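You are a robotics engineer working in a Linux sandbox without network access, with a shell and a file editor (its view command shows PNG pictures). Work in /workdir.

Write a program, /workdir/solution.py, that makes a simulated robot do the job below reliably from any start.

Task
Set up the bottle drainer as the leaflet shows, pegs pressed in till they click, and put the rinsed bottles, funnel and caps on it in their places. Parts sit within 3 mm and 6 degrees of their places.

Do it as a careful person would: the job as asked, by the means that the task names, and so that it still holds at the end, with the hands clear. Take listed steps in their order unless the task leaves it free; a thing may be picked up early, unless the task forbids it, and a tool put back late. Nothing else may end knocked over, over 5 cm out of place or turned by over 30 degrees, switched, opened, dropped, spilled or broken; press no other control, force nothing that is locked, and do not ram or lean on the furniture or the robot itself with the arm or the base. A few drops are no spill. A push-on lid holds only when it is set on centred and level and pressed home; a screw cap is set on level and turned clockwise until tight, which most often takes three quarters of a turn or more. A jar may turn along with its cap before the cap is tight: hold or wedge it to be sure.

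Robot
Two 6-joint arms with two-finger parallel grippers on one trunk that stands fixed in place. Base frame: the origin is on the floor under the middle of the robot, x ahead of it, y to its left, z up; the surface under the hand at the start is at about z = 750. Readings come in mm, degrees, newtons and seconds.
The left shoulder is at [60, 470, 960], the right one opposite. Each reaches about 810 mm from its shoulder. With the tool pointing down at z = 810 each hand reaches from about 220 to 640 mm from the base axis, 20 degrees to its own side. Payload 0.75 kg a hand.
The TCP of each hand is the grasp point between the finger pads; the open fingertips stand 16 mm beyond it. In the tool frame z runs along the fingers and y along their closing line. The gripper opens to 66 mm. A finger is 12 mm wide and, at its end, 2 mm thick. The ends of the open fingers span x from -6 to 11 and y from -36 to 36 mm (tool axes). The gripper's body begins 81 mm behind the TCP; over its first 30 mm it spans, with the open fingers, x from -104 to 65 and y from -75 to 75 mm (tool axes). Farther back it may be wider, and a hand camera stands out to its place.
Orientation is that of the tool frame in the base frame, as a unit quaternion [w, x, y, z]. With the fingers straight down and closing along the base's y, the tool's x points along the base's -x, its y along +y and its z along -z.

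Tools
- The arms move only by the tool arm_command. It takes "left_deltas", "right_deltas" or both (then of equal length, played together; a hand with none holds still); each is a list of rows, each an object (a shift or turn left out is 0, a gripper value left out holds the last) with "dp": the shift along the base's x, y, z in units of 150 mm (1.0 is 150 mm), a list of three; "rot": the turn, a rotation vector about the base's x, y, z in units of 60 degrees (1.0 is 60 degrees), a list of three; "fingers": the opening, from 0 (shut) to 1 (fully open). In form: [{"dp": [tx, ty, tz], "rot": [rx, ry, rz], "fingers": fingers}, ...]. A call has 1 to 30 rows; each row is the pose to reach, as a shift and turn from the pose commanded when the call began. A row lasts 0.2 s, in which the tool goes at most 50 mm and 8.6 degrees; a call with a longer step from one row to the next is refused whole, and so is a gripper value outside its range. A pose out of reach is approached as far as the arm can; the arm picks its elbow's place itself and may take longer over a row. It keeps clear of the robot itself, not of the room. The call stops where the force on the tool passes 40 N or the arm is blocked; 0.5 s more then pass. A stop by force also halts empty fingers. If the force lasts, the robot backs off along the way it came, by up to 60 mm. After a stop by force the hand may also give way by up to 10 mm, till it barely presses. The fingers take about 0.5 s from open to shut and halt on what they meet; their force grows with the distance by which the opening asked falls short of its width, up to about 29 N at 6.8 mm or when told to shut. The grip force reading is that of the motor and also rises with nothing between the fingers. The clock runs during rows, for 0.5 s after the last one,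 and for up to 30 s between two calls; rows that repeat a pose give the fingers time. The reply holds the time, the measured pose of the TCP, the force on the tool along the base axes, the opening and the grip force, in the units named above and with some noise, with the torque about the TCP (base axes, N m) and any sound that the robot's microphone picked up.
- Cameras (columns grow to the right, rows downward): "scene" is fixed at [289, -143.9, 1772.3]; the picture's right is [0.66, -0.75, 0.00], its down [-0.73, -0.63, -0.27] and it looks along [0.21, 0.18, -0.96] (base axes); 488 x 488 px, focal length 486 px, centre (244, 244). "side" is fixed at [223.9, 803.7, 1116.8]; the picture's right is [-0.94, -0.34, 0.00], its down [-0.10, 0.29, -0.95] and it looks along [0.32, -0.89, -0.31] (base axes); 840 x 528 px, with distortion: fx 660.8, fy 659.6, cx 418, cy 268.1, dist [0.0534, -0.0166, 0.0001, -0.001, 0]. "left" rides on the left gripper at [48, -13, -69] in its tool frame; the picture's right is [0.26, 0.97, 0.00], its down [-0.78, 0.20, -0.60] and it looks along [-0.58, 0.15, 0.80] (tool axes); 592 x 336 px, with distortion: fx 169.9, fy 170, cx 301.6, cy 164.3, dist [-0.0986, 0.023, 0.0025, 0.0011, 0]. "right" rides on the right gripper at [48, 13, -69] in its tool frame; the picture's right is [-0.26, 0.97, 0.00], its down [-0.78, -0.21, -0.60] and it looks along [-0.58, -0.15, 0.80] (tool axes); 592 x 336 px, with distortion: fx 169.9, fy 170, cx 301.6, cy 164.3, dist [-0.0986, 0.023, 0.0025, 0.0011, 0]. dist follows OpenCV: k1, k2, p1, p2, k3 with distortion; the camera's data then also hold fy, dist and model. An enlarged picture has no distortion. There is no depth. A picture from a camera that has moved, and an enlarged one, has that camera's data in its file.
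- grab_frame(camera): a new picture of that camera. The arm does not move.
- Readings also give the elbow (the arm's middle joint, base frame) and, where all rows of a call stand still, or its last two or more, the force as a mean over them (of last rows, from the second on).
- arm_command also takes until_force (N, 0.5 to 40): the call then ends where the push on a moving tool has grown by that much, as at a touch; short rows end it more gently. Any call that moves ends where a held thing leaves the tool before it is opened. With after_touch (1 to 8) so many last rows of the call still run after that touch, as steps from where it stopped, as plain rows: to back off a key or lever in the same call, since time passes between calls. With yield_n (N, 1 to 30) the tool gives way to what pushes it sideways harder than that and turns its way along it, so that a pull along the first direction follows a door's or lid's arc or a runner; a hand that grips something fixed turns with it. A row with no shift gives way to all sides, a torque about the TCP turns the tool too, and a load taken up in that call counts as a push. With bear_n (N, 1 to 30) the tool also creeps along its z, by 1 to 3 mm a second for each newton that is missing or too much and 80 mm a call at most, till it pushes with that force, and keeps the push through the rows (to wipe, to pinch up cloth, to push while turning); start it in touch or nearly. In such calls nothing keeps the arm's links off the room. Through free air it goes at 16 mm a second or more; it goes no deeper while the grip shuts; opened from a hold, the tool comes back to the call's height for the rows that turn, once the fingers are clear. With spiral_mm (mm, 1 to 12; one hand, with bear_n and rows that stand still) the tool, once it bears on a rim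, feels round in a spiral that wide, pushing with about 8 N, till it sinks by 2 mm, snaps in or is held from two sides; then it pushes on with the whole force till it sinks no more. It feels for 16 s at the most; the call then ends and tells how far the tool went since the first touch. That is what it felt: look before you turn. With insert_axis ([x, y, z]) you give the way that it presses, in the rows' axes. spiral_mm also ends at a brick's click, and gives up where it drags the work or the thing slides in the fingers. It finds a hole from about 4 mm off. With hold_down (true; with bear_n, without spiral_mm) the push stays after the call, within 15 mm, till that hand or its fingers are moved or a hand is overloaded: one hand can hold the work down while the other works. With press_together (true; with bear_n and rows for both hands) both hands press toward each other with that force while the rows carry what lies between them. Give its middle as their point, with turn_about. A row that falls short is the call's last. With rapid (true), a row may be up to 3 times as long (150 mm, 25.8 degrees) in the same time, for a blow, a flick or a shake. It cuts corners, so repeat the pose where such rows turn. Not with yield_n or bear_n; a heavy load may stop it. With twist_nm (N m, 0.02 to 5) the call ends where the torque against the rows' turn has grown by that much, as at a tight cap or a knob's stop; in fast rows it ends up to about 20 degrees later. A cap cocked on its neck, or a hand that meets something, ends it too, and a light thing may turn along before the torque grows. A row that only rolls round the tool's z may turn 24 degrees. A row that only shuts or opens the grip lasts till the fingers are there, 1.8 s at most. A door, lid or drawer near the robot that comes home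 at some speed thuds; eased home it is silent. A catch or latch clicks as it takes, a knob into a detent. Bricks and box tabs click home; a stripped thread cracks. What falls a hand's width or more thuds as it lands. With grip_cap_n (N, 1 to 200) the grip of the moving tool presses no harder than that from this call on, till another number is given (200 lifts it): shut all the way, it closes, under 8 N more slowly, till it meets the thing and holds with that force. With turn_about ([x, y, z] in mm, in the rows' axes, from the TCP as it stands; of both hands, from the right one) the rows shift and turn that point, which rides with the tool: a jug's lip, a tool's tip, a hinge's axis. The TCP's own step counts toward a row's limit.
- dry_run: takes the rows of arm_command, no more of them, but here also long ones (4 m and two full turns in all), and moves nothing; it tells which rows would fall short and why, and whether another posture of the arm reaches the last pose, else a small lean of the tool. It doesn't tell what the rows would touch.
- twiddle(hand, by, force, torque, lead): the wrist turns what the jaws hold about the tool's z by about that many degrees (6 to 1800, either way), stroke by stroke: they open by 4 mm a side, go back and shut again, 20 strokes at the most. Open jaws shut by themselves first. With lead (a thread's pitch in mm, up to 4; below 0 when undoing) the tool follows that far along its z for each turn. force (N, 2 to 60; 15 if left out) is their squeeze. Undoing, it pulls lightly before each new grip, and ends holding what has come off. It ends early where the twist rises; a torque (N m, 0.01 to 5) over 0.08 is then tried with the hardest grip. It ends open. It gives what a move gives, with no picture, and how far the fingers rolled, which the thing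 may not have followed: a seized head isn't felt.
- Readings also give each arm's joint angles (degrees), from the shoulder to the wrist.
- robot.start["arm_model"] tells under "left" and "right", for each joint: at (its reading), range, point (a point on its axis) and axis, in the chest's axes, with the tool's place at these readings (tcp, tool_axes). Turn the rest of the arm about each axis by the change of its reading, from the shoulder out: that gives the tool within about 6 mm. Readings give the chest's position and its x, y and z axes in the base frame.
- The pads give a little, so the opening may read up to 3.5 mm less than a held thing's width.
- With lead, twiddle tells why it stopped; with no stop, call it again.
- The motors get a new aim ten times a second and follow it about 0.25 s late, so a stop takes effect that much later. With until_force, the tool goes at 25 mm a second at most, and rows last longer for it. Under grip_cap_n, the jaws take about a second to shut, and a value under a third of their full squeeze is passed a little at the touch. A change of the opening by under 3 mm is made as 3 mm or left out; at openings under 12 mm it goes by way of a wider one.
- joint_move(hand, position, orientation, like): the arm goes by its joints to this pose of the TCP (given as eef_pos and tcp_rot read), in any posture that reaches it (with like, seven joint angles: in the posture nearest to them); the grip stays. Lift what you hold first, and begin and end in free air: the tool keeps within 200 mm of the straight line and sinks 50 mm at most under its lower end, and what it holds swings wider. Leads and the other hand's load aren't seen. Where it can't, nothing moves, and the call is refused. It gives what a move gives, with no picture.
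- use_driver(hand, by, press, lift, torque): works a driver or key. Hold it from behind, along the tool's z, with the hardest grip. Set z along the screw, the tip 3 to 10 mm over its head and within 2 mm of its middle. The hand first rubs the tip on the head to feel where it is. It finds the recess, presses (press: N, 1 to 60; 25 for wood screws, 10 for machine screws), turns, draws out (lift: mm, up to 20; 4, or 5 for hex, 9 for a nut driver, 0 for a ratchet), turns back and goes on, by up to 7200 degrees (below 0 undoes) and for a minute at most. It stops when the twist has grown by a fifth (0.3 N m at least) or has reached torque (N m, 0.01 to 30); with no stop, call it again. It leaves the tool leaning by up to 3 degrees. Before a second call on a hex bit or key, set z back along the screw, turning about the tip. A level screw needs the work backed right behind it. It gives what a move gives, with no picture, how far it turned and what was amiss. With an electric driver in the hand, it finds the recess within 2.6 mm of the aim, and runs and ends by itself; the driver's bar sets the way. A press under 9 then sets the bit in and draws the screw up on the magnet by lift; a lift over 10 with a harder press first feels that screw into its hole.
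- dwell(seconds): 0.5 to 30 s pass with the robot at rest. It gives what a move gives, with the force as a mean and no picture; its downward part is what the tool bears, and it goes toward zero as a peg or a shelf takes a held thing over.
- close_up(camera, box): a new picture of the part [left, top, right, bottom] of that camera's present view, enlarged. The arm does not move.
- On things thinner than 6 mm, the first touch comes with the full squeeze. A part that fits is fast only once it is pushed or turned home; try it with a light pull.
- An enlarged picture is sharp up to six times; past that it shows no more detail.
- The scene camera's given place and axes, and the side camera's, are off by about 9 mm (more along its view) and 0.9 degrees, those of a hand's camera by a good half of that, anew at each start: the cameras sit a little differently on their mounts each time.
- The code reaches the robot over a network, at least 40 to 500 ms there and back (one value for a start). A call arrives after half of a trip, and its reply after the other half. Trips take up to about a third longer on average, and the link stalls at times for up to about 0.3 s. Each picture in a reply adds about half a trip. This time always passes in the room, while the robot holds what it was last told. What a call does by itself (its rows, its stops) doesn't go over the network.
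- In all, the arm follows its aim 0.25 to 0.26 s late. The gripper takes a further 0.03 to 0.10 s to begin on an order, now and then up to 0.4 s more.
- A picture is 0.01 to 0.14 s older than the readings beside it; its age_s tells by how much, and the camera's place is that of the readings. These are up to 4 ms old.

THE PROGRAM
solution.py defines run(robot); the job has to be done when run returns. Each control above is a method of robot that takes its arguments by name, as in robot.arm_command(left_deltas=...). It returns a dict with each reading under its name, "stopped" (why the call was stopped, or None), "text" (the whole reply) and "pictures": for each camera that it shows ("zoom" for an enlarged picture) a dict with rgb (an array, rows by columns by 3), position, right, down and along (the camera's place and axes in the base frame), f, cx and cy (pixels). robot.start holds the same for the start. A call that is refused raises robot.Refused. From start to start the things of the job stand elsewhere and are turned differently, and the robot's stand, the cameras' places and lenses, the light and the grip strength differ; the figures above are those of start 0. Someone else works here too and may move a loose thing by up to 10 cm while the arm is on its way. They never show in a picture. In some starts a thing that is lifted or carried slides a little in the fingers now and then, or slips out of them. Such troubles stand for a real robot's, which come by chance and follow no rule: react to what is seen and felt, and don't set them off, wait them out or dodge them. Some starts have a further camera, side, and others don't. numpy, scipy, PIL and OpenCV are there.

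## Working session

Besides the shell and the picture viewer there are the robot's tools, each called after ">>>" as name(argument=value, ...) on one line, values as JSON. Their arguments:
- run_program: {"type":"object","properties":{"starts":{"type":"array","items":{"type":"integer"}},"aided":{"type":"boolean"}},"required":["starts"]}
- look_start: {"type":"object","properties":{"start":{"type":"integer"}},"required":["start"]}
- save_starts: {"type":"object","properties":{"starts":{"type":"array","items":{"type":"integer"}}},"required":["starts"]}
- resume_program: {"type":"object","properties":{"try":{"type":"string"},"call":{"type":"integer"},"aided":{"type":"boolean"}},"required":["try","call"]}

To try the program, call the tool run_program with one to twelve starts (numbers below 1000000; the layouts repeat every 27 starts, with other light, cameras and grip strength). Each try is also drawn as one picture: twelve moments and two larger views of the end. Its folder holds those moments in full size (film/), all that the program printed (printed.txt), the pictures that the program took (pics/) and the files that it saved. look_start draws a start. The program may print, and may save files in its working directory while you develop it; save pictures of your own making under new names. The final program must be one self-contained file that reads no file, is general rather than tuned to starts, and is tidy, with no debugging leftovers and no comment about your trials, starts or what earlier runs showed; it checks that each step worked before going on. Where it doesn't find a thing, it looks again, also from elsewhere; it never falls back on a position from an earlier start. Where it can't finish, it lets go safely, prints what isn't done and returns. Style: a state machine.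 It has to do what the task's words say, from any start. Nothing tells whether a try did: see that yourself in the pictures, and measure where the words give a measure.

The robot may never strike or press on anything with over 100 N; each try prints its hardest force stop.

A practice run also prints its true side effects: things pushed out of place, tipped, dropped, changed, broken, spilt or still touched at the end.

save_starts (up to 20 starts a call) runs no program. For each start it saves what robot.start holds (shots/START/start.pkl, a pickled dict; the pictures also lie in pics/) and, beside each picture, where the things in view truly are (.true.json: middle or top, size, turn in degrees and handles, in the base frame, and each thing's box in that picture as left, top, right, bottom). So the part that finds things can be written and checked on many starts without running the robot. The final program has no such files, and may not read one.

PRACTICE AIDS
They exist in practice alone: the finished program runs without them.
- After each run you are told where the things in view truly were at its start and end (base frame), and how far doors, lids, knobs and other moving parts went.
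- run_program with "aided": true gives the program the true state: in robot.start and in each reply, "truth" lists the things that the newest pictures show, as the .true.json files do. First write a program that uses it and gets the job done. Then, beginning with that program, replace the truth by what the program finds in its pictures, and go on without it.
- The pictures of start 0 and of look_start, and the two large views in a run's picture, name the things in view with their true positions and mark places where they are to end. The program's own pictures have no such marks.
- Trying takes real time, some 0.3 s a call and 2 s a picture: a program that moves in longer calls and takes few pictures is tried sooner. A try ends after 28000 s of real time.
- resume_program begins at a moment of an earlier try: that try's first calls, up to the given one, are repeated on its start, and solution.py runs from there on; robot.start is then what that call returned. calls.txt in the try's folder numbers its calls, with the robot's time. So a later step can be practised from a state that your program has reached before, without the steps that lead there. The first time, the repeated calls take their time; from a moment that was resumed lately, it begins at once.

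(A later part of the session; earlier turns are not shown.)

```bash
cd /workdir && cat src/e_plan.py
```

```text
# ---------------------------------------------------------------- planning

def clearances(solids, balls):
    """Each ball's distance from the nearest solid, up to 40 mm."""
    gaps = np.full(balls.shape[:-1], 40.0)
    flat, out = balls.reshape(-1, 4), gaps.reshape(-1)
    for solid in solids if len(flat) else ():
        size = np.abs(solid.pose[:3, :3]) @ solid.half + 40
        near = np.flatnonzero(np.abs(flat[:, Z] - solid.pose[Z, 3]) < size[Z] + flat[:, 3])
        near = near[(np.abs(flat[near, :2] - at(solid.pose)[:2]) < size[:2] + flat[near, 3:]).all(1)]
        out[near] = np.minimum(out[near], solid.distance(flat[near, :3]) - flat[near, 3])
    return gaps


def gap_between(balls, others):
    apart = cdist(balls.reshape(-1, 4)[:, :3], others[:, :3]) - others[:, 3]
    return (apart.min(-1).reshape(balls.shape[:-1]) - balls[..., 3]).min(-1)


def strain(q):
    """A cost of postures that are stretched or near a limit; infinite beyond one."""
    room = np.nan_to_num(np.minimum(q - LIMITS[:, 0], LIMITS[:, 1] - q), nan=-1)
    cost = (ramp(room, np.array([10, 12, 25, 15, 20, 12]), 0) ** 2 * [1, 1, 2, 1, 1, 1]).sum(-1)
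    return np.where((room > 0).all(-1), cost, np.inf)


def crowding(gaps, least, plenty):
    return np.where(gaps > least, 3 * ramp(gaps, plenty, least) ** 2, np.inf)


def rate(arm, ways, opening, solids):
    """The cost of each row of tool poses, from the arm's strain and the hand's room."""
    q = arm.joints(ways)
    cost = strain(q).max(-1) + np.nan_to_num(np.ptp(q, axis=-2).max(-1) / 60) ** 2
    good = np.isfinite(cost)
    if good.any():
        gaps = clearances(solids, arm.balls(q[good], opening, load=False)).min(-2)
        tips = np.flatnonzero(hand_balls(arm.side, opening)[:, Z] > -10)
        cost[good] += crowding(gaps[:, tips].min(-1), 0, 4) + crowding(np.delete(gaps, tips, -1).min(-1), 2, 14)
    return cost


def grips(shape):
    """Poses of the tool in a thing's frame, with the cost of carrying and of setting the thing so."""
    top, rolls = shape.top, [0, 180]
    if shape.kind == 'peg':
        ideal, setting = 45, np.r_[grid([38, 50], [35, 45, 52, 60, 68], [0], [4]), grid([44], [60, 68], [0], [12.5])]
        carrying = np.r_[grid([top - 14], [0, 25, 45, 65], rolls, [4]), grid([top - 24], [70, 90, 110], rolls, [12.5])]
    elif shape.kind == 'rail':
        ideal, setting, carrying = 25, grid([24], [0, 15, 25, 35, 45], rolls, [9]), np.zeros((0, 4))
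    elif shape.kind == 'cap':
        ideal, setting = 25, grid([12], [0, 15, 25, 35, 42, 48], rolls, [8])
        carrying = np.r_[grid([9], [60, 90], rolls, [6]), grid([5], [140, 160, 180], rolls, [12])]
    elif shape.kind == 'funnel':
        ideal, setting = 30, grid([48, 59], [10, 20, 30, 40, 50, 60, 75], rolls, [7])
        carrying = grid([56], [0, 90], rolls, [7])
    else:
        ideal, setting = 60, grid(top - np.array([14, 26, 45]), [35, 45, 55, 65, 75, 90], rolls, [5])
        carrying = np.r_[grid([36, 48], [70, 90, 110, 125], rolls, [5]), grid([top - 14], [110, 140, 180], rolls, [5])]
    height, tilt, roll, depth = np.r_[setting, carrying].T
    poses = shift(np.outer(height, [0, 0, 1])) @ aimed(0, tilt, roll) @ shift(np.outer(depth, [0, 0, -1]) - [1.5, 0, 0])
    body = hand_balls(1, shape.width + 6)
    gaps = clearances(shape.solids, carry_balls(poses, body[body[:, Z] < -50])).min(-1)
    to_carry = crowding(gaps, 2, 8) + (depth > 10) * 1.5
    to_set = np.where(np.arange(len(poses)) < len(setting), ((tilt - ideal) / 40) ** 2 + roll / 360, np.inf)
    fit = np.isfinite(to_carry)
    return poses[fit], to_carry[fit], to_set[fit]


def roomy(shape):
    """The opening with which the fingers go around a thing."""
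    return min(OPEN, shape.width + (10 if shape.kind == 'cap' else 16))


def loose(shape):
    """The opening with which the fingers let a thing go."""
    return shape.width + {'cap': 7, 'bottle': 14}.get(shape.kind, 10)


def hover_height(thing):
    """How far above its place a thing is clear of what it goes on or into."""
    if thing.shape.kind in ('bottle', 'funnel'):
        return thing.base.shape.top - thing.place[Z, 3] + 10
    return {'peg': 17.0, 'rail': 14.0, 'cap': 20.0}[thing.shape.kind]


STANDOFF, LIFT, HANDOVER_COST = 45.0, 30.0, 2.5
LINE_OF_SIGHT = np.array([-.15, 0, .989])      # of a hand's camera past the fingers, in the tool frame
SPOUT_DROPS = (2.0, 12.0, 24.0, 36.0, 48.0)
Move = namedtuple('Move', 'cost arm grip drop', defaults=(0.0,))     # grip: the tool's pose in the thing's frame


def cheapest(moves):
    return min(moves, key=lambda move: move.cost)


class Room:
    """Where things stand, and what the arms can do there."""

    def __init__(self, things):
        self.things, self.deck, self.centre, self.trays = things, None, None, []
        self.furniture = [block((100, 1100), (-900, 900), (600, TABLE)), block((-300, 165), (-700, 700), (600, 835))]

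    def pose(self, thing, deck=None):
        return thing.pose if thing.seat is None else (self.deck if deck is None else deck) @ thing.seat

    def move(self, correction):
        self.deck = correction @ self.deck
        for solids in (self.furniture, self.trays):
            solids[:] = [solid.placed(correction) for solid in solids]
        for thing in self.things:
            thing.pose = None if thing.pose is None else correction @ thing.pose

    def add_tray(self, shape, pose):
        x, y = shape.corners.max(0)[:2]
        self.trays += [solid.placed(level(pose, 0)) for solid in open_box(x, y, 4, TABLE, TRAY, TRAY_RIM)]

    def add_backdrop(self):
        """The leaflet and the basket, as near as they may stand behind the drainer."""
        self.centre = x, y = at(self.deck)[:2]
        board = block((0, 60), (-170, 340), (0, 290)).placed(shift(x + 118, y, TABLE) @ spin(Y, 22))
        self.furniture += [board, block((x + 80, x + 400), (y - 450, y - 165), (TABLE, TABLE + 85))]

    def fixtures(self):
        drainer = [solid.placed(self.deck) for solid in open_box(98, 128, 3, TABLE - DECK, 0, 5)]
        return self.furniture + self.trays + drainer

    def solids(self, *leaving_out):
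        return self.fixtures() + [solid.placed(self.pose(thing)) for thing in self.things
                                  if thing not in leaving_out and self.pose(thing) is not None
                                  for solid in thing.shape.solids]

    def floor(self, point):
        """The height of the table, tray or deck under a point."""
        heights = np.array([TABLE, TRAY, DECK])
        probes = np.c_[np.tile(point[:2], (3, 1)), heights - 1.5, np.zeros(3)]
        return heights[clearances(self.fixtures()[len(self.furniture):], probes) < 0].max(initial=TABLE)

    def allot(self, thing):
        """Gives a place the one of the like loose parts that stands most in the open."""
        alike = [other for other in self.things
                 if other.shape is thing.shape and other.colour == thing.colour and other.seat is None]
        found = [other for other in alike if other.pose is not None]
        if found:
            best = max(found, key=lambda other: other.pose[Y, 3] if thing.shape is CAP else other.slot or -999)
            for key in ('pose', 'slot'):
                vars(thing)[key], vars(best)[key] = vars(best)[key], vars(thing)[key]

    def takes(self, arm, thing, poses, where=None):
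        """For each grip, the best way to take a thing from where it is, or from elsewhere."""
        poses = thing.shape.turns @ poses[:, None]
        tools = (self.pose(thing) if where is None else where) @ poses
        ways = [tools @ shift(0, 0, -STANDOFF), tools @ shift(0, 0, -18), tools, shift(0, 0, LIFT) @ tools]
        cost = rate(arm, np.stack(ways, 2), roomy(thing.shape), self.solids(thing))
        return [Move(row.min(), arm, turned_grips[row.argmin()]) for turned_grips, row in zip(poses, cost)]

    def sets(self, arm, thing, poses):
        """For each grip, the best way to set a thing in its place."""
        poses, solids, moves = thing.shape.turns @ poses[:, None], self.solids(thing), []
        for drop in SPOUT_DROPS if thing.shape is FUNNEL else (0.0,):
            tools = shift(0, 0, drop) @ self.deck @ thing.place @ poses
            ways = [shift(0, 0, height) @ tools for height in np.linspace(0, hover_height(thing) - drop, 4)]
            cost = rate(arm, np.stack(ways + [tools @ shift(0, 0, -30)], 2), loose(thing.shape), solids) + drop / 12
            moves.append([Move(row.min(), arm, turned_grips[row.argmin()], drop)
                          for turned_grips, row in zip(poses, cost)])
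        return [cheapest(choices) for choices in zip(*moves)]

    def final_grips(self, arm, thing):
        """The grips with which an arm can set a thing, the best first."""
        poses, to_carry, to_set = grips(thing.shape)
        fit = np.isfinite(to_set)
        moves = [Move(move.cost + cost, arm, pose) for move, pose, cost
                 in zip(self.sets(arm, thing, poses[fit]), poses[fit], (to_carry + to_set)[fit])]
        return sorted((move for move in moves if np.isfinite(move.cost)), key=lambda move: move.cost)

    def fetching(self, arms, thing):
        """The best way to take a thing, and whether it has to change hands then."""
        poses, to_carry, _ = grips(thing.shape)
        finals = {arm: self.final_grips(arm, thing) for arm in arms}
        direct, passed = [Move(np.inf, None, None)], [Move(np.inf, None, None)]
        for arm, moves in finals.items():
            takes = self.takes(arm, thing, np.array([move.grip for move in moves])) if moves else []
            direct += [take._replace(cost=take.cost + move.cost) for take, move in zip(takes, moves)]
        for giver, taker in (arms, arms[::-1]):
            if finals[taker] and finals[taker][0].cost + HANDOVER_COST < cheapest(direct).cost:
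                takes = [take._replace(cost=take.cost + cost)
                         for take, cost in zip(self.takes(giver, thing, poses), to_carry)]
                for take in sorted(takes, key=lambda take: take.cost)[:24]:
                    if take.cost + finals[taker][0].cost + HANDOVER_COST < cheapest(direct + passed).cost:
                        second = (finals[taker] if thing.shape is FUNNEL
                                  else second_grips(thing.shape, take, finals[taker]))[0]
                        passed.append(take._replace(cost=take.cost + HANDOVER_COST + second.cost))
        best = cheapest(direct + passed)
        if not np.isfinite(best.cost):
            raise Trouble(f'no hand can bring the {thing.name} to its place')
        return best, best.cost < cheapest(direct).cost

    def relay(self, thing, first, seconds):
        """Where on the table, in front of the drainer, one hand leaves a thing for the other: the tool's pose."""
        choices = []
        for y in np.arange(-80, 81, 20):
            where = level(self.deck @ shift(-142, y, 0), TABLE)
            if clearances(self.solids(thing)[1:], carry_balls(where, thing.shape.balls)).min() > 10:
                leave = self.takes(first.arm, thing, first.grip[None], where)[0]
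                take = cheapest(self.takes(seconds[0].arm, thing, np.array([move.grip for move in seconds]), where))
                choices.append(Move(leave.cost + take.cost, first.arm, where @ leave.grip))
        if not choices or not np.isfinite(cheapest(choices).cost):
            raise Trouble(f'there is no spot to leave the {thing.name} for the other hand')
        return cheapest(choices).grip

    def meeting(self, thing, first, seconds):
        """Where in the air one hand gives a thing to the other: its pose, and the taker's move."""
        middle = shift(-thing.shape.middle)
        attitudes = twist(np.c_[np.zeros((2500, 3)), Rotation.random(2500, 1).as_rotvec(degrees=True)])
        points = grid([270, 340, 410], [-90, 0, 90], [1010, 1080])
        poses = (shift(points)[:, None] @ attitudes @ middle).reshape(-1, 4, 4)
        giving = first.arm.joints(poses @ first.grip)
        cost = strain(giving) + np.abs(giving - first.arm.q).max(-1) / 150 + (poses[:, Z, 3] - 1000) / 200
        poses, cost, solids = poses[np.isfinite(cost)], cost[np.isfinite(cost)], self.solids(thing)
        backs = shift(np.outer([0, STANDOFF, 2 * STANDOFF], [0, 0, -1]))
        for second in seconds:
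            ways = [move.arm.joints((poses @ move.grip)[:, None] @ backs) for move in (first, second)]
            total = cost + second.cost + sum(strain(q).max(-1) + np.ptp(q, axis=1).max(-1) / 50 for q in ways)
            for k in np.argsort(total)[:min(60, np.isfinite(total).sum())]:
                hands = [move.arm.balls(q[k], OPEN, load=False) for move, q in zip((first, second), ways)]
                hands.append(carry_balls(poses[k], thing.shape.balls))
                if (min(clearances(solids, balls).min() for balls in hands) > 35
                        and gap_between(hands[0][0, -9:], hands[1][0, -9:]) > 30):
                    return poses[k], second
        raise Trouble(f'the hands cannot meet to pass the {thing.name}')


def second_grips(shape, first, moves):
    """The ways in which a second hand can grip what the first one holds, the best first."""
    backs = shift(np.outer([0, 20, STANDOFF], [0, 0, -1]))
    holding = carry_balls(first.grip, hand_balls(first.arm.side, shape.width))
    leaving = carry_balls(first.grip @ backs, hand_balls(first.arm.side, loose(shape))).reshape(-1, 4)
    found = []
    for move in moves[:12]:
        poses = shape.turns @ move.grip
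        coming = carry_balls(poses[:, None] @ backs, hand_balls(move.arm.side, roomy(shape)))
        gripping = carry_balls(poses, hand_balls(move.arm.side, shape.width))
        gaps = np.minimum(gap_between(coming, holding).min(-1), gap_between(gripping, leaving))
        found += [Move(move.cost + cost, move.arm, pose) for pose, cost in zip(poses, crowding(gaps, 2, 12))]
    return sorted(found, key=lambda move: move.cost)


def route(room, arm, goal, opening=None):
    """Waypoints to some joint angles, and the room to spare on them; the shoulder lifts the arm as needed."""
    solids, others = room.solids(arm.held), arm.partner.balls()
    lifts = grid([0, 4, 8, 13, 19, 27], [0, 4, 8, 13, 19, 27])
    best = None
    for lift in lifts[np.argsort(lifts.sum(1) + lifts.max(1) / 2)]:
        corners = [arm.q, arm.q - lift[0] * np.eye(6)[1], goal - lift[1] * np.eye(6)[1], goal]
        q = np.concatenate([np.linspace(a, b, 2 + int(np.abs(b - a).max() / 2)) for a, b in zip(corners, corners[1:])])
        balls = arm.balls(q, max(arm.opening, opening or 0))
        gaps = clearances(solids, balls).min(-1)
        gaps[::3] = np.minimum(gaps[::3], gap_between(balls[::3, ::3], others[::3]) - 10)
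        gone = np.r_[0, np.cumsum(norm(np.diff(at(arm.tool(q)), axis=0)))]
        needed = np.minimum(25, np.minimum(gaps[0] - 3 + .2 * gone, gaps[-1] - 3 + .2 * (gone[-1] - gone)))
        spare = (gaps - needed).min()
        if best is None or spare > best[0]:
            best = spare, [corners[k + 1] for k in (0, 1) if lift[k] for _ in range(2)]
        if spare >= 0:
            break
    return best[::-1]


def lookouts(room, arm, target, distances, lowest):
    """Postures in which a hand's camera sees a point past the fingers, and the lines of sight."""
    attitudes = aimed(*grid(np.arange(-180, 180, 20), np.arange(0, 91, 15), np.arange(-180, 180, 30)).T)
    sight = attitudes[:, :3, :3] @ LINE_OF_SIGHT
    steep = -sight[:, Z] > np.sin(np.radians(lowest))
    attitudes, sight = attitudes[steep], sight[steep]
    eyes = np.concatenate([shift(target - far * sight) @ attitudes for far in distances])
    q, sight = arm.joints(eyes @ shift(-at(arm.mount))), np.tile(sight, (len(distances), 1))
    good = strain(q) < 1.2
    good[good] = clearances(room.solids(), arm.balls(q[good], OPEN)[:, ::2]).min(-1) > 38
    return q[good], sight[good]


def in_sight(arm, q, points):
    """For each posture, the share of some points that a hand's camera has in its picture, clear of the fingers."""
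    local = carry(inv(arm.camera(q)), points)
    fingers = carry_balls(inv(arm.mount), hand_balls(arm.side, OPEN))
    fingers = fingers[fingers[:, Z] > 25]
    far = norm(fingers[:, :3])
    cosines = local / norm(local)[..., None] @ (fingers[:, :3] / far[:, None]).T
    hidden = (cosines > np.cos(np.arcsin(fingers[:, 3] / far) + .03)).any(-1)
    return ((np.abs(local[..., :2]) < local[..., Z:] * [1.4, .88]).all(-1) & ~hidden).mean(-1)


def outposts(room, worker, ways, points):
    """Postures, the best first, from which the idle hand sees the points that go with each of a worker's poses."""
    watcher, postures, every = worker.partner, worker.joints(ways), points.reshape(-1, 3)
    target = (at(room.deck) + 2 * every.mean(0)) / 3
    q, sight = lookouts(room, watcher, target, (300, 370, 440), 24)
    toward = target - at(watcher.camera())
    if 250 < norm(toward) < 480:
        q, sight = np.r_[[watcher.q], q], np.r_[[toward / norm(toward)], sight]
    own, far = every.mean(0) - at(worker.camera(postures[0])), np.abs(q - watcher.q).max(1)
    corners = carry(room.deck, grid([-98, 0, 98], [-128, 0, 128], [0]))
    cost = (strain(q) + 2.5 * (sight @ own / norm(own)) ** 2 + 6 * (sight[:, Z] + .6) ** 2
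            + norm(at(watcher.camera(q)) - target) / 200 + np.minimum(far, 8 + far / 10) / 10
            - 8 * in_sight(watcher, q, every) - 3 * in_sight(watcher, q, corners))
    q, cost = q[np.argsort(cost)[:600]], np.sort(cost)[:600]
    hands, lenses, solids = worker.balls(postures, load=False)[:, ::2], at(watcher.camera(q)), room.solids()
    for hand, marks in zip(hands, points):
        lines = marks[:, None] + np.linspace(.08, .6, 14)[:, None] * (lenses[:, None] - marks)[:, :, None]
        lines = np.concatenate([lines, np.zeros(lines.shape[:-1] + (1,))], -1)
        blocked = np.minimum(clearances(solids, lines).min(-1), gap_between(lines, hand)) < 3
        cost += 5 * blocked.mean(1) / len(ways)
    q = q[np.argsort(cost)[:200]]
    return q[gap_between(watcher.balls(q, OPEN)[:, ::2], np.r_[hands.reshape(-1, 4), worker.balls()]) > 45]


def telling_postures(arm, q, deck, count):
    """Those among some postures whose pictures of the deck tell most about an arm's errors."""
    loose_errors = ARM_FREEDOM * np.r_[np.ones(12), 10, 10, 1]
    seen = np.array([inv(arm.camera(q, arm.errors + step)) @ deck for step in .01 * np.diag(loose_errors)])
    slopes = np.moveaxis(untwist(inv(inv(arm.camera(q)) @ deck) @ seen), 0, -1) / .01
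    news = np.einsum('nia,nib,i->nab', slopes, slopes, np.array([.4, .4, .6, .15, .15, .08]) ** -2.)
    known, chosen, last = np.eye(15), [], arm.q
    for _ in range(count):
        gain = np.linalg.slogdet(known + news)[1] - np.abs(q - last).max(1) / 150
        known, last = known + news[gain.argmax()], q[gain.argmax()]
        chosen.append(last)
    ordered = [arm.q]
    while chosen:
        ordered.append(chosen.pop(int(np.argmin([np.abs(p - ordered[-1]).max() for p in chosen]))))
    return ordered[1:]


def fit_errors(arms, sightings, deck):
    """Fits the arms' errors and the deck's pose to the deck as their cameras saw it."""
    def unpack(values):
        errors = dict(zip(arms, values[3:].reshape(-1, 15) * ARM_FREEDOM))
        return errors, deck @ twist([20 * values[0], 20 * values[1], 0, 0, 0, 2 * values[2]])

    def misses(values):
        errors, pose = unpack(values)
        return np.concatenate([values] + [weight @ untwist(inv(arm.camera(q, errors[arm]) @ seen) @ pose)
                                          for arm, q, seen, weight in sightings])
    start = np.concatenate([np.zeros(3)] + [arm.errors / ARM_FREEDOM for arm in arms])
    result = least_squares(misses, start, loss='soft_l1', f_scale=2, max_nfev=25, xtol=1e-4)
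    errors, pose = unpack(result.x)
    for arm in arms:
        arm.errors = errors[arm]
    return pose, np.abs(result.fun[len(start):].reshape(-1, 6)).max(1)
```

```bash
cd /workdir && cat src/f_eyes.py; cat dev/hooks.py dev/all.py dev/build.py
```

```text
# ---------------------------------------------------------------- looking

RESTING = [8, 8, .8, .4, .4, 5]         # how far a guess may be off: along and about x, y and z
LEANING = [8, 8, 5, 6, 6, 6]
IN_HAND = [4, .8, 4, 1.5, 5, 3]
SEATED = [3, 3, 2, 3, 3, 5]
ARMS_APART = (3, .7)                    # by how much the two arms may disagree
FLAT, ASKEW = [3, 3, .5, .03, .03, 1], [3, 3, 1.5, .3, .3, 1]       # the deck, in the scene's and a hand's camera
REGIONS = {'left': ((-260, 160), (90, 480)), 'middle': ((-260, 160), (-200, 200)), 'right': ((-270, 140), (-480, -90))}


def attitudes(shape, fallen=False):
    """The ways in which a thing rests on a plane: as it was laid out, or as it may lie after a fall."""
    if not fallen:
        rests = [spin(Y, -90) if shape.kind == 'bottle' else np.eye(4)]
    elif shape.kind == 'bottle':
        rests = [spin(Y, -90), spin(X, 180), spin(X, 90)]
    else:
        rests = [spin(Y, tilt) for tilt in {'peg': [92], 'funnel': [0, 108], 'cap': [0, 90], 'rail': [0]}[shape.kind]]
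    poses = []
    for rest in rests:
        rest = shift(0, 0, -carry_balls(rest, shape.balls).dot([0, 0, 1, -1]).min()) @ rest
        upright = shape.round and abs(rest[Z, Z]) > .99
        poses.append(spin(Z, np.arange(1 if upright else 30) * 12.0) @ rest)
    return np.concatenate(poses)


class Eyes:
    """Takes pictures and finds things in them."""

    def __init__(self, robot, arms, room):
        self.robot, self.arms, self.room = robot, {arm.name: arm for arm in arms}, room
        self.scene = camera_pose(robot.start['pictures']['scene'])
        self.white = {camera: np.array([212., 212., 192.]) for camera in ('scene', 'left', 'right')}

    def look(self, camera, points, whole=False):
        """A view of some points, enlarged as far as they allow; the arms are masked out."""
        pose = self.scene if camera == 'scene' else self.arms[camera].camera()
        first = self.robot.start['pictures'][camera]
        size, local = np.array(first['rgb'].shape[1::-1]), carry(inv(pose), points)
        local[:, Z] = np.maximum(local[:, Z], np.abs(local[:, :2]).max(1) / 2)
        pixels = cv2.projectPoints(local, np.zeros(3), np.zeros(3), lens(first), first.get('dist'))[0][:, 0]
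        low, high = np.clip(pixels.min(0) - 8, 0, size), np.clip(pixels.max(0) + 8, 0, size)
        half = size * max(((high - low) / size).max(), 1 / 6) / 2
        if whole or half[X] > .42 * size[X]:
            picture = self.robot.grab_frame(camera=camera)['pictures'][camera]
        else:
            middle = np.clip((low + high) / 2, half + .01, size - half - .01)
            picture = self.robot.close_up(camera=camera, box=[*middle - half, *middle + half])['pictures']['zoom']
        view = View(picture, pose, self.white[camera])
        view.camera = camera
        for arm in self.arms.values():
            balls = arm.balls(load=False) + [0, 0, 0, 1.5 if arm.name == camera else 4]
            view.hide_balls(balls[view.project(balls[:, :3])[1] < local[:, Z].max()])
        return view

    def without_clutter(self, view, thing=None, point=None, deck=None):
        """The view with the other things masked out, or those that may stand in front of a point."""
        cover = np.zeros_like(view.hidden)
        for other in self.room.things:
            pose = self.room.pose(other, deck)
            if pose is not None and (thing is None or other not in (thing, thing.base)):
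                middle = carry(pose, [other.shape.middle])[0]
                if point is None or norm(middle - at(view.pose)) < norm(point - at(view.pose)):
                    cover |= view.silhouette(other.shape, pose)
        return view.masked(cover, 5)

    def fit(self, views, thing, guess, spread, reach=6.0, play=(.01, .01), deck=None):
        """Fits a thing; where a hand holds it, spread is along that tool's axes."""
        middle, about, squeeze = carry(guess, [thing.shape.middle])[0], None, np.eye(4)
        for arm in self.arms.values():
            if arm.held is thing:
                about, squeeze = arm.tool(), arm.squeeze(thing.shape, guess)
        views = [self.without_clutter(view, thing, middle, deck) for view in views]
        return Fit(views, thing.shape, thing.colour, guess, spread, about, reach, play, squeeze)

    def fit_deck(self, view, guess, spread, reach):
        return Fit([self.without_clutter(view, deck=guess)], DRAINER, 'white', guess, spread, guess, reach)

    def search_deck(self, view, middle, half, turns, spread):
        """Finds the drainer in a view from a rough idea of where it is."""
        hits = spot(view, DRAINER, 'white', shift(0, 0, DECK) @ spin(Z, turns), middle, half)
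        if not any(thing.seat is not None for thing in self.room.things):
            self.white[view.camera] = whiteness(view, hits[0][1])
            view.rgb = (view.raw / self.white[view.camera]).astype(np.float32)
        return max((self.fit_deck(view, pose, spread, 12) for _, pose in hits[:3]), key=lambda fit: fit.support)

    def find_drainer(self):
        """Whether the scene camera finds the drainer; its first sight also levels that camera."""
        room, first = self.room, self.room.deck is None
        view = self.look('scene', grid([240, 740], [-340, 250], [TABLE]))
        free = np.array([1, 1, first, first, first, 1]) + .03
        turns = np.arange(-24, 25, 4) + (0 if first else yaw(room.deck))
        fit = self.search_deck(view, (480, -50), (190, 200), turns, free * [15, 15, 12, 1, 1, 4])
        fit = self.fit_deck(self.look('scene', around(DRAINER, fit.pose, 15)), fit.pose, free * [5, 5, 9, 1, 1, 2], 4)
        if fit.support < .7 or fit.seen < 80:
            return False
        room.deck = level(fit.pose, DECK)
        if first:
            self.scene = room.deck @ inv(fit.pose) @ self.scene
            room.add_backdrop()
        return True

    def sight_pegs(self):
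        """Trues the scene camera's direction on the long pegs, which stand upright."""
        view = self.look('scene', around(DRAINER, self.room.deck, 30))
        for _ in range(2):
            row = self.fit_deck(view, self.room.deck, FLAT, 4).pose @ shift(HOLES[1])
            fit = Fit([view], PEG_ROW, 'teal', row, [.1, .1, .1, .6, .6, .02], row, 3)
            if fit.support > .6 and fit.seen > 100:
                view.pose = self.scene = row @ inv(fit.pose) @ self.scene

    def region(self, name):
        """A scene view of a part of the table, with its middle and half size."""
        limits = np.array(REGIONS[name], float) + self.room.centre[:, None]
        view = self.look('scene', grid(*limits, [TABLE, TABLE + 60]))
        return view, limits.mean(1), np.ptp(limits, axis=1) / 2 - 20

    def find_tray(self, region, shape, colour):
        view, middle, half = region
        hits = spot(view, shape, colour, shift(0, 0, TRAY_RIM) @ spin(Z, np.arange(-12, 13, 3)), middle, half)
        fits = [Fit([view], shape, colour, pose, [8, 8, 2, .4, .4, 6], reach=5) for _, pose in hits[:3]]
        pose = max(fits, key=lambda fit: fit.support).pose
        self.room.add_tray(shape, pose)
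        return pose

    def search(self, region, thing, fallen):
        """The best fit of a thing in a region, among the spots where nothing known lies."""
        view, middle, half = region
        shape, free, fits = thing.shape, self.without_clutter(view), []
        hits = spot(free, shape, thing.colour, shift(0, 0, TRAY) @ attitudes(shape, fallen), middle, half, 3)
        for score, pose in hits[:12 if fallen else 6]:
            centre = carry(pose, [shape.middle])
            seen = view.back(view.project(centre)[0], centre[0, Z] + self.room.floor(centre[0]) - TRAY)
            if score > .15:
                fits.append(self.fit([view], thing, shift((seen - centre)[0]) @ pose, RESTING, reach=5))
        return max((fit for fit in fits if fit.seen > 40), key=lambda fit: fit.support, default=None)

    def find_parts(self):
        """Finds the trays and whatever is neither in its place nor in a hand."""
        room, regions = self.room, {name: self.region(name) for name in ('left', 'right')}
        room.trays = []
        self.find_tray(regions['left'], BOTTLE_TRAY, 'black')
        holder = level(self.find_tray(regions['right'], PARTS_TRAY, 'blue'), HOLDER_TOP) @ shift(69, 0, 0)
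        holder = level(Fit([regions['right'][0]], HOLDER, 'black', holder, RESTING).pose, HOLDER_TOP)
        room.trays += [solid.placed(holder) for solid in HOLDER.solids]
        held = [arm.held for arm in self.arms.values()]
        loose_things = [thing for thing in room.things if thing.seat is None and thing not in held]
        for thing in loose_things:
            thing.pose = None if thing.slot is None else holder @ shift(0, thing.slot, 0)
        for fallen, enough in ((False, .7), (True, .7), (True, .5)):
            for thing in loose_things:
                if thing.pose is None and (fallen or thing.shape.kind != 'peg'):
                    if fallen and 'middle' not in regions:
                        regions['middle'] = self.region('middle')
                    names = regions if fallen else ['right' if thing.shape in (CAP, RAIL) else 'left']
                    fits = [fit for fit in (self.search(regions[name], thing, fallen) for name in names) if fit]
                    best = max(fits, key=lambda fit: fit.support, default=None)
                    thing.pose = best.pose if best and best.support > enough else None

    def onto_deck(self, views, shape, pose):
        """Those views that show the deck beside a thing, shifted so that they agree on where it is."""
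        room, agreed = self.room, []
        for view in views:
            doubt = FLAT if view.camera == 'scene' else ASKEW
            fit = self.fit_deck(view.masked(view.silhouette(shape, pose), 15), room.deck, doubt, 6)
            if fit.seen > 60 and fit.support > .75:
                room.deck = room.deck if agreed else level(fit.pose, DECK)
                view.pose = room.deck @ inv(fit.pose) @ view.pose
                agreed.append(view)
        if not agreed:
            raise Trouble('the drainer is not where it was')
        return agreed

    def compare(self, arm, thing, guess, spread):
        """Fits a thing near the deck with three cameras, and finds by how much the arm is out there."""
        room = self.room
        points = np.r_[around(DRAINER, room.deck, 0), around(thing.shape, guess, 5)]
        own = self.look(arm.name, points, whole=True)
        others = [self.look(camera, points) for camera in ('scene', arm.partner.name)]
        others = self.onto_deck(others, thing.shape, inv(arm.bias) @ guess)
        fit = self.fit_deck(own.masked(own.silhouette(thing.shape, guess), 15), arm.bias @ room.deck,
                            [2, 2, 1.5, .25, .25, .3], 3)
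        sure = fit.support > .65 and fit.seen > 40
        bias = fit.pose @ inv(room.deck) if sure else arm.bias
        for view in others:
            view.pose = bias @ view.pose
        play = (.5, .15) if sure and fit.seen > 80 else ARMS_APART
        fit = self.fit([own] + others, thing, guess, spread, play=play, deck=bias @ room.deck)
        if fit.support > .5:
            arm.bias = fit.pose @ inv(fit.far) @ bias
        return fit
# ---- development hooks
import pickle,time,traceback,os
np.set_printoptions(precision=2,suppress=True,linewidth=200)
class G: fits=[]; views=[]; calls=[]; job=None; t=0; n=0; truth={}; resume=None; lines=[]; summary=[]; most=12; loud=False
class Spy:
    def __init__(s,r): s.r=r; s.start=r.start; s.Refused=r.Refused
    def __getattr__(s,name):
        def call(**kw):
            G.n+=1; r=getattr(s.r,name)(**kw); G.t=r.get('time',G.t)
            if r.get('truth'): G.truth=r['truth']
            if name in('arm_command','joint_move'):
                extra=[l for l in r['text'].split('\n') if not l.startswith(('left','right','time','chest'))]
                if any(extra): say('  reply:',' | '.join(extra))
            else: G.pic=r.get('pictures')
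            return r
        return call
def say(*a):
    G.lines.append('[%d %.0f] '%(G.n,G.t)+' '.join(map(str,a)))
    if G.loud or os.environ.get('LOUD'): print(G.lines[-1],flush=True)
_look=Eyes.look
def look(s,camera,*a,**k):
    v=_look(s,camera,*a,**k); v.id=len(G.views)
    G.views.append(dict(n=G.n,camera=camera,jpg=cv2.imencode('.png',v.raw)[1],lens=v.lens,q={h:x.q.copy() for h,x in s.arms.items()},opening={h:x.opening for h,x in s.arms.items()},truth=G.truth,pose=v.pose.copy()))
    return v
Eyes.look=look
_fit=Fit.__init__
def fit(s,views,shape,colour,guess,spread,about=None,reach=6.,play=(.01,.01),squeeze=np.eye(4)):
    _fit(s,views,shape,colour,guess,spread,about,reach,play,squeeze)
    name=[k for k,v in globals().items() if v is shape][0]
    G.fits.append(dict(n=G.n,views=[(v.id,v.pose.copy(),cv2.imencode('.png',v.hidden)[1],G.job.eyes.white[v.camera].copy()) for v in views],shape=name,colour=colour,guess=guess,spread=spread,about=about,reach=reach,play=play,squeeze=squeeze,far=s.far,pose=s.pose,support=s.support,seen=s.seen))
    say('    fit#%d'%(len(G.fits)-1),name,colour,[v.camera for v in views],'sup %.2f/%d'%(s.support,s.seen),s.step[:6].round(1),s.step[6:].round(1) if play[0]>.1 else '')
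Fit.__init__=fit
_send=Arm.send
def send(s,path,opening=None,**k):
    a0=s.aim.copy(); _send(s,path,opening,**k)
    G.calls.append(dict(n=G.n,t=G.t,h=s.name,path=np.array(path),a0=a0,aim=s.aim.copy(),q=s.q.copy(),way=s.way.copy(),trim=s.trim.copy(),opening=s.opening,held=s.held and s.held.name,F=s.reply[s.name+'_ft_force'],M=s.reply[s.name+'_wrist_torque'],who=traceback.extract_stack()[-2].name))
Arm.send=send
_settle=Arm.settle
def settle(s,tool,*a,**k):
    n=G.n; _settle(s,tool,*a,**k); say('    settle',s.name,G.n-n,'err',change(tool,s.tool()),'q',s.q.round(0))
Arm.settle=settle
def state_of(j):
    mv=j.move and (j.move.cost,j.move.arm.name,j.move.grip,j.move.drop)
    return dict(arms={a.name:{k:getattr(a,k) for k in('errors','mount','aim','way','trim','grip','bias')}|{'held':a.held and a.held.name} for a in j.arms},
      deck=j.room.deck,centre=j.room.centre,solids={k:[(s.pose,s.half,s.radius) for s in getattr(j.room,k)] for k in('furniture','trays')},
      things={t.name:(t.pose,t.seat,t.home,t.slot,t.done,t.tries) for t in j.room.things},scene=j.eyes.scene,white=dict(j.eyes.white),thing=j.thing and j.thing.name,move=mv,
      extra={k:v for k,v in vars(j).items() if isinstance(v,(np.ndarray,float,int))})
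def restore(j,st):
    for a in j.arms:
        d=dict(st['arms'][a.name]); h=d.pop('held'); vars(a).update(d); a.held=h and thing(h)
    j.room.deck=st['deck']; j.room.centre=st['centre']; j.eyes.scene=st['scene']; j.eyes.white=st['white']; vars(j).update(st['extra'])
    for k,v in st['solids'].items(): setattr(j.room,k,[Solid(*s) for s in v])
    for t in j.room.things: t.pose,t.seat,t.home,t.slot,t.done,t.tries=st['things'][t.name]
    j.thing=st['thing'] and thing(st['thing']); m=st['move']; j.move=m and Move(m[0],getattr(j,m[1]),m[2],m[3])
STATES={}
def mark(name):
    STATES[G.n]=pickle.loads(pickle.dumps(dict(state_of(G.job),state=name)))
def dump(): pickle.dump(dict(views=G.views,fits=G.fits,calls=G.calls,states=STATES),open('log.pkl','wb'))
def thing(name): return [t for t in G.job.room.things if t.name==name][0]
def desc(g):
    z=g[:3,Z]; p=at(g@shift(1.5,0,6)); return 'h%.0f tilt%.0f head%.0f roll%d'%(p[Z],np.degrees(np.arccos(-z[Z])),np.degrees(np.arctan2(z[Y],z[X])),0 if g[Z,X]<=0 else 180)
def machine(j,stop=None):
    state=getattr(j,G.resume[1]['state']) if G.resume else j.start
    while state:
        name=state.__name__; mark(name)
        if stop and stop(j,name): break
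        if name!='choose': say('==',name,j.thing and j.thing.name,j.move and name not in('fetch','survey') and j.move.arm.name+' '+desc(j.move.grip) or '','cpu %.0f'%time.process_time())
        try: state=state()
        except (Trouble,j.left.robot.Refused) as trouble:
            say('TROUBLE',name,j.thing and j.thing.name,trouble); G.summary.append(f'{G.n} {name} {j.thing and j.thing.name}: {trouble}')
            state=j.recover if j.troubles<G.most else None
        if name=='check' and j.thing.seat is not None:
            say('  seat',untwist(inv(j.thing.place)@j.thing.seat),'miss',np.array(j.thing.miss()))
            if not j.thing.done: G.summary.append(f'{G.n} redo {j.thing.name} {np.array(j.thing.miss())}')
        if name=='survey': say('  found',' '.join(t.name+str(carry(t.pose,[t.shape.middle])[0].round().astype(int)) if t.pose is not None else t.name+'?' for t in j.room.things if t.seat is None and t.slot is None))
        if name=='calibrate': say('  errors',j.right.errors,j.left.errors,'deck',at(j.room.deck),yaw(j.room.deck))
def dev(body):
    def run(robot):
        spy=Spy(robot)
        if G.resume:
            G.n=G.resume[0]; spy.start=dict(spy.dwell(seconds=.5)); spy.start['pictures']={c:spy.grab_frame(camera=c)['pictures'][c] for c in('scene','left','right')}
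        G.job=Job(spy)
        if G.resume: restore(G.job,G.resume[1])
        try: body(G.job)
        except Exception: traceback.print_exc(file=__import__('sys').stdout); G.summary.append(traceback.format_exc()[-400:])
        finally:
            dump(); open('trace.txt','w').write('\n'.join(G.lines)+'\n')
            print('SUMMARY done %d/18;'%sum(t.done for t in G.job.room.things),' | '.join(G.summary)[:1500])
    return run
_measure=Job.measure
def measure(j):
    r=_measure(j); a=j.move.arm; say('  measure slide %.1f'%r,'offset',j.offset().round(1),'top',j.offset(j.thing.shape.top)[:2].round(1),'turn',change(j.over_place(0),a.tool())[3:].round(1),'bias',change(a.load(),a.bias@a.load()).round(1)); return r
Job.measure=measure
_steer=Arm.steer
def steer(s,tool,*a,**k): _steer(s,tool,*a,**k); say('    steer',s.name,'err',change(tool,s.tool()))
Arm.steer=steer
_push=Arm.push
def push(s,aims,point,forces): _push(s,aims,point,forces); say('    push',forces[-1],'offset',G.job.offset(),'F',s.reply[s.name+'_ft_force'])
Arm.push=push
_close=Arm.close
def close(s,*a,**k):
    _close(s,*a,**k); say('    gripped',s.name,s.opening,'N',s.reply[s.name+'_finger_force'])
Arm.close=close
_creep=Arm.creep
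def creep(s,tool,point,*a,**k):
    n=G.n; e=lambda:change(tool@shift(point),s.tool()@shift(point)); e0=e(); _creep(s,tool,point,*a,**k); say('    creep',G.n-n,e0[:3].round(1),'->',e().round(1))
Arm.creep=creep
run=dev(machine)
"""python build.py [dev files...] [@RUN:CALL]  -> solution.py"""
import sys,glob,pickle,base64,zlib
src=''.join(open(f).read() for f in sorted(glob.glob('/workdir/src/[a-z]_*.py')))
for f in sys.argv[1:]:
    if f[0]=='@':
        run,call=f[1:].split(':'); L=pickle.load(open(glob.glob(f'/workdir/runs/{run}*')[0]+'/log.pkl','rb'))
        src+=f'\nG.resume=({int(call)},pickle.loads(__import__("zlib").decompress(__import__("base64").b64decode({base64.b64encode(zlib.compress(pickle.dumps(L["states"][int(call)])))!r}))))\n'
    else: src+='\n\n'+open('/workdir/dev/'+f).read()
open('/workdir/solution.py','w').write(src.rstrip()+'\n'); compile(src,'solution.py','exec'); print(len(src.splitlines()),'lines')
```

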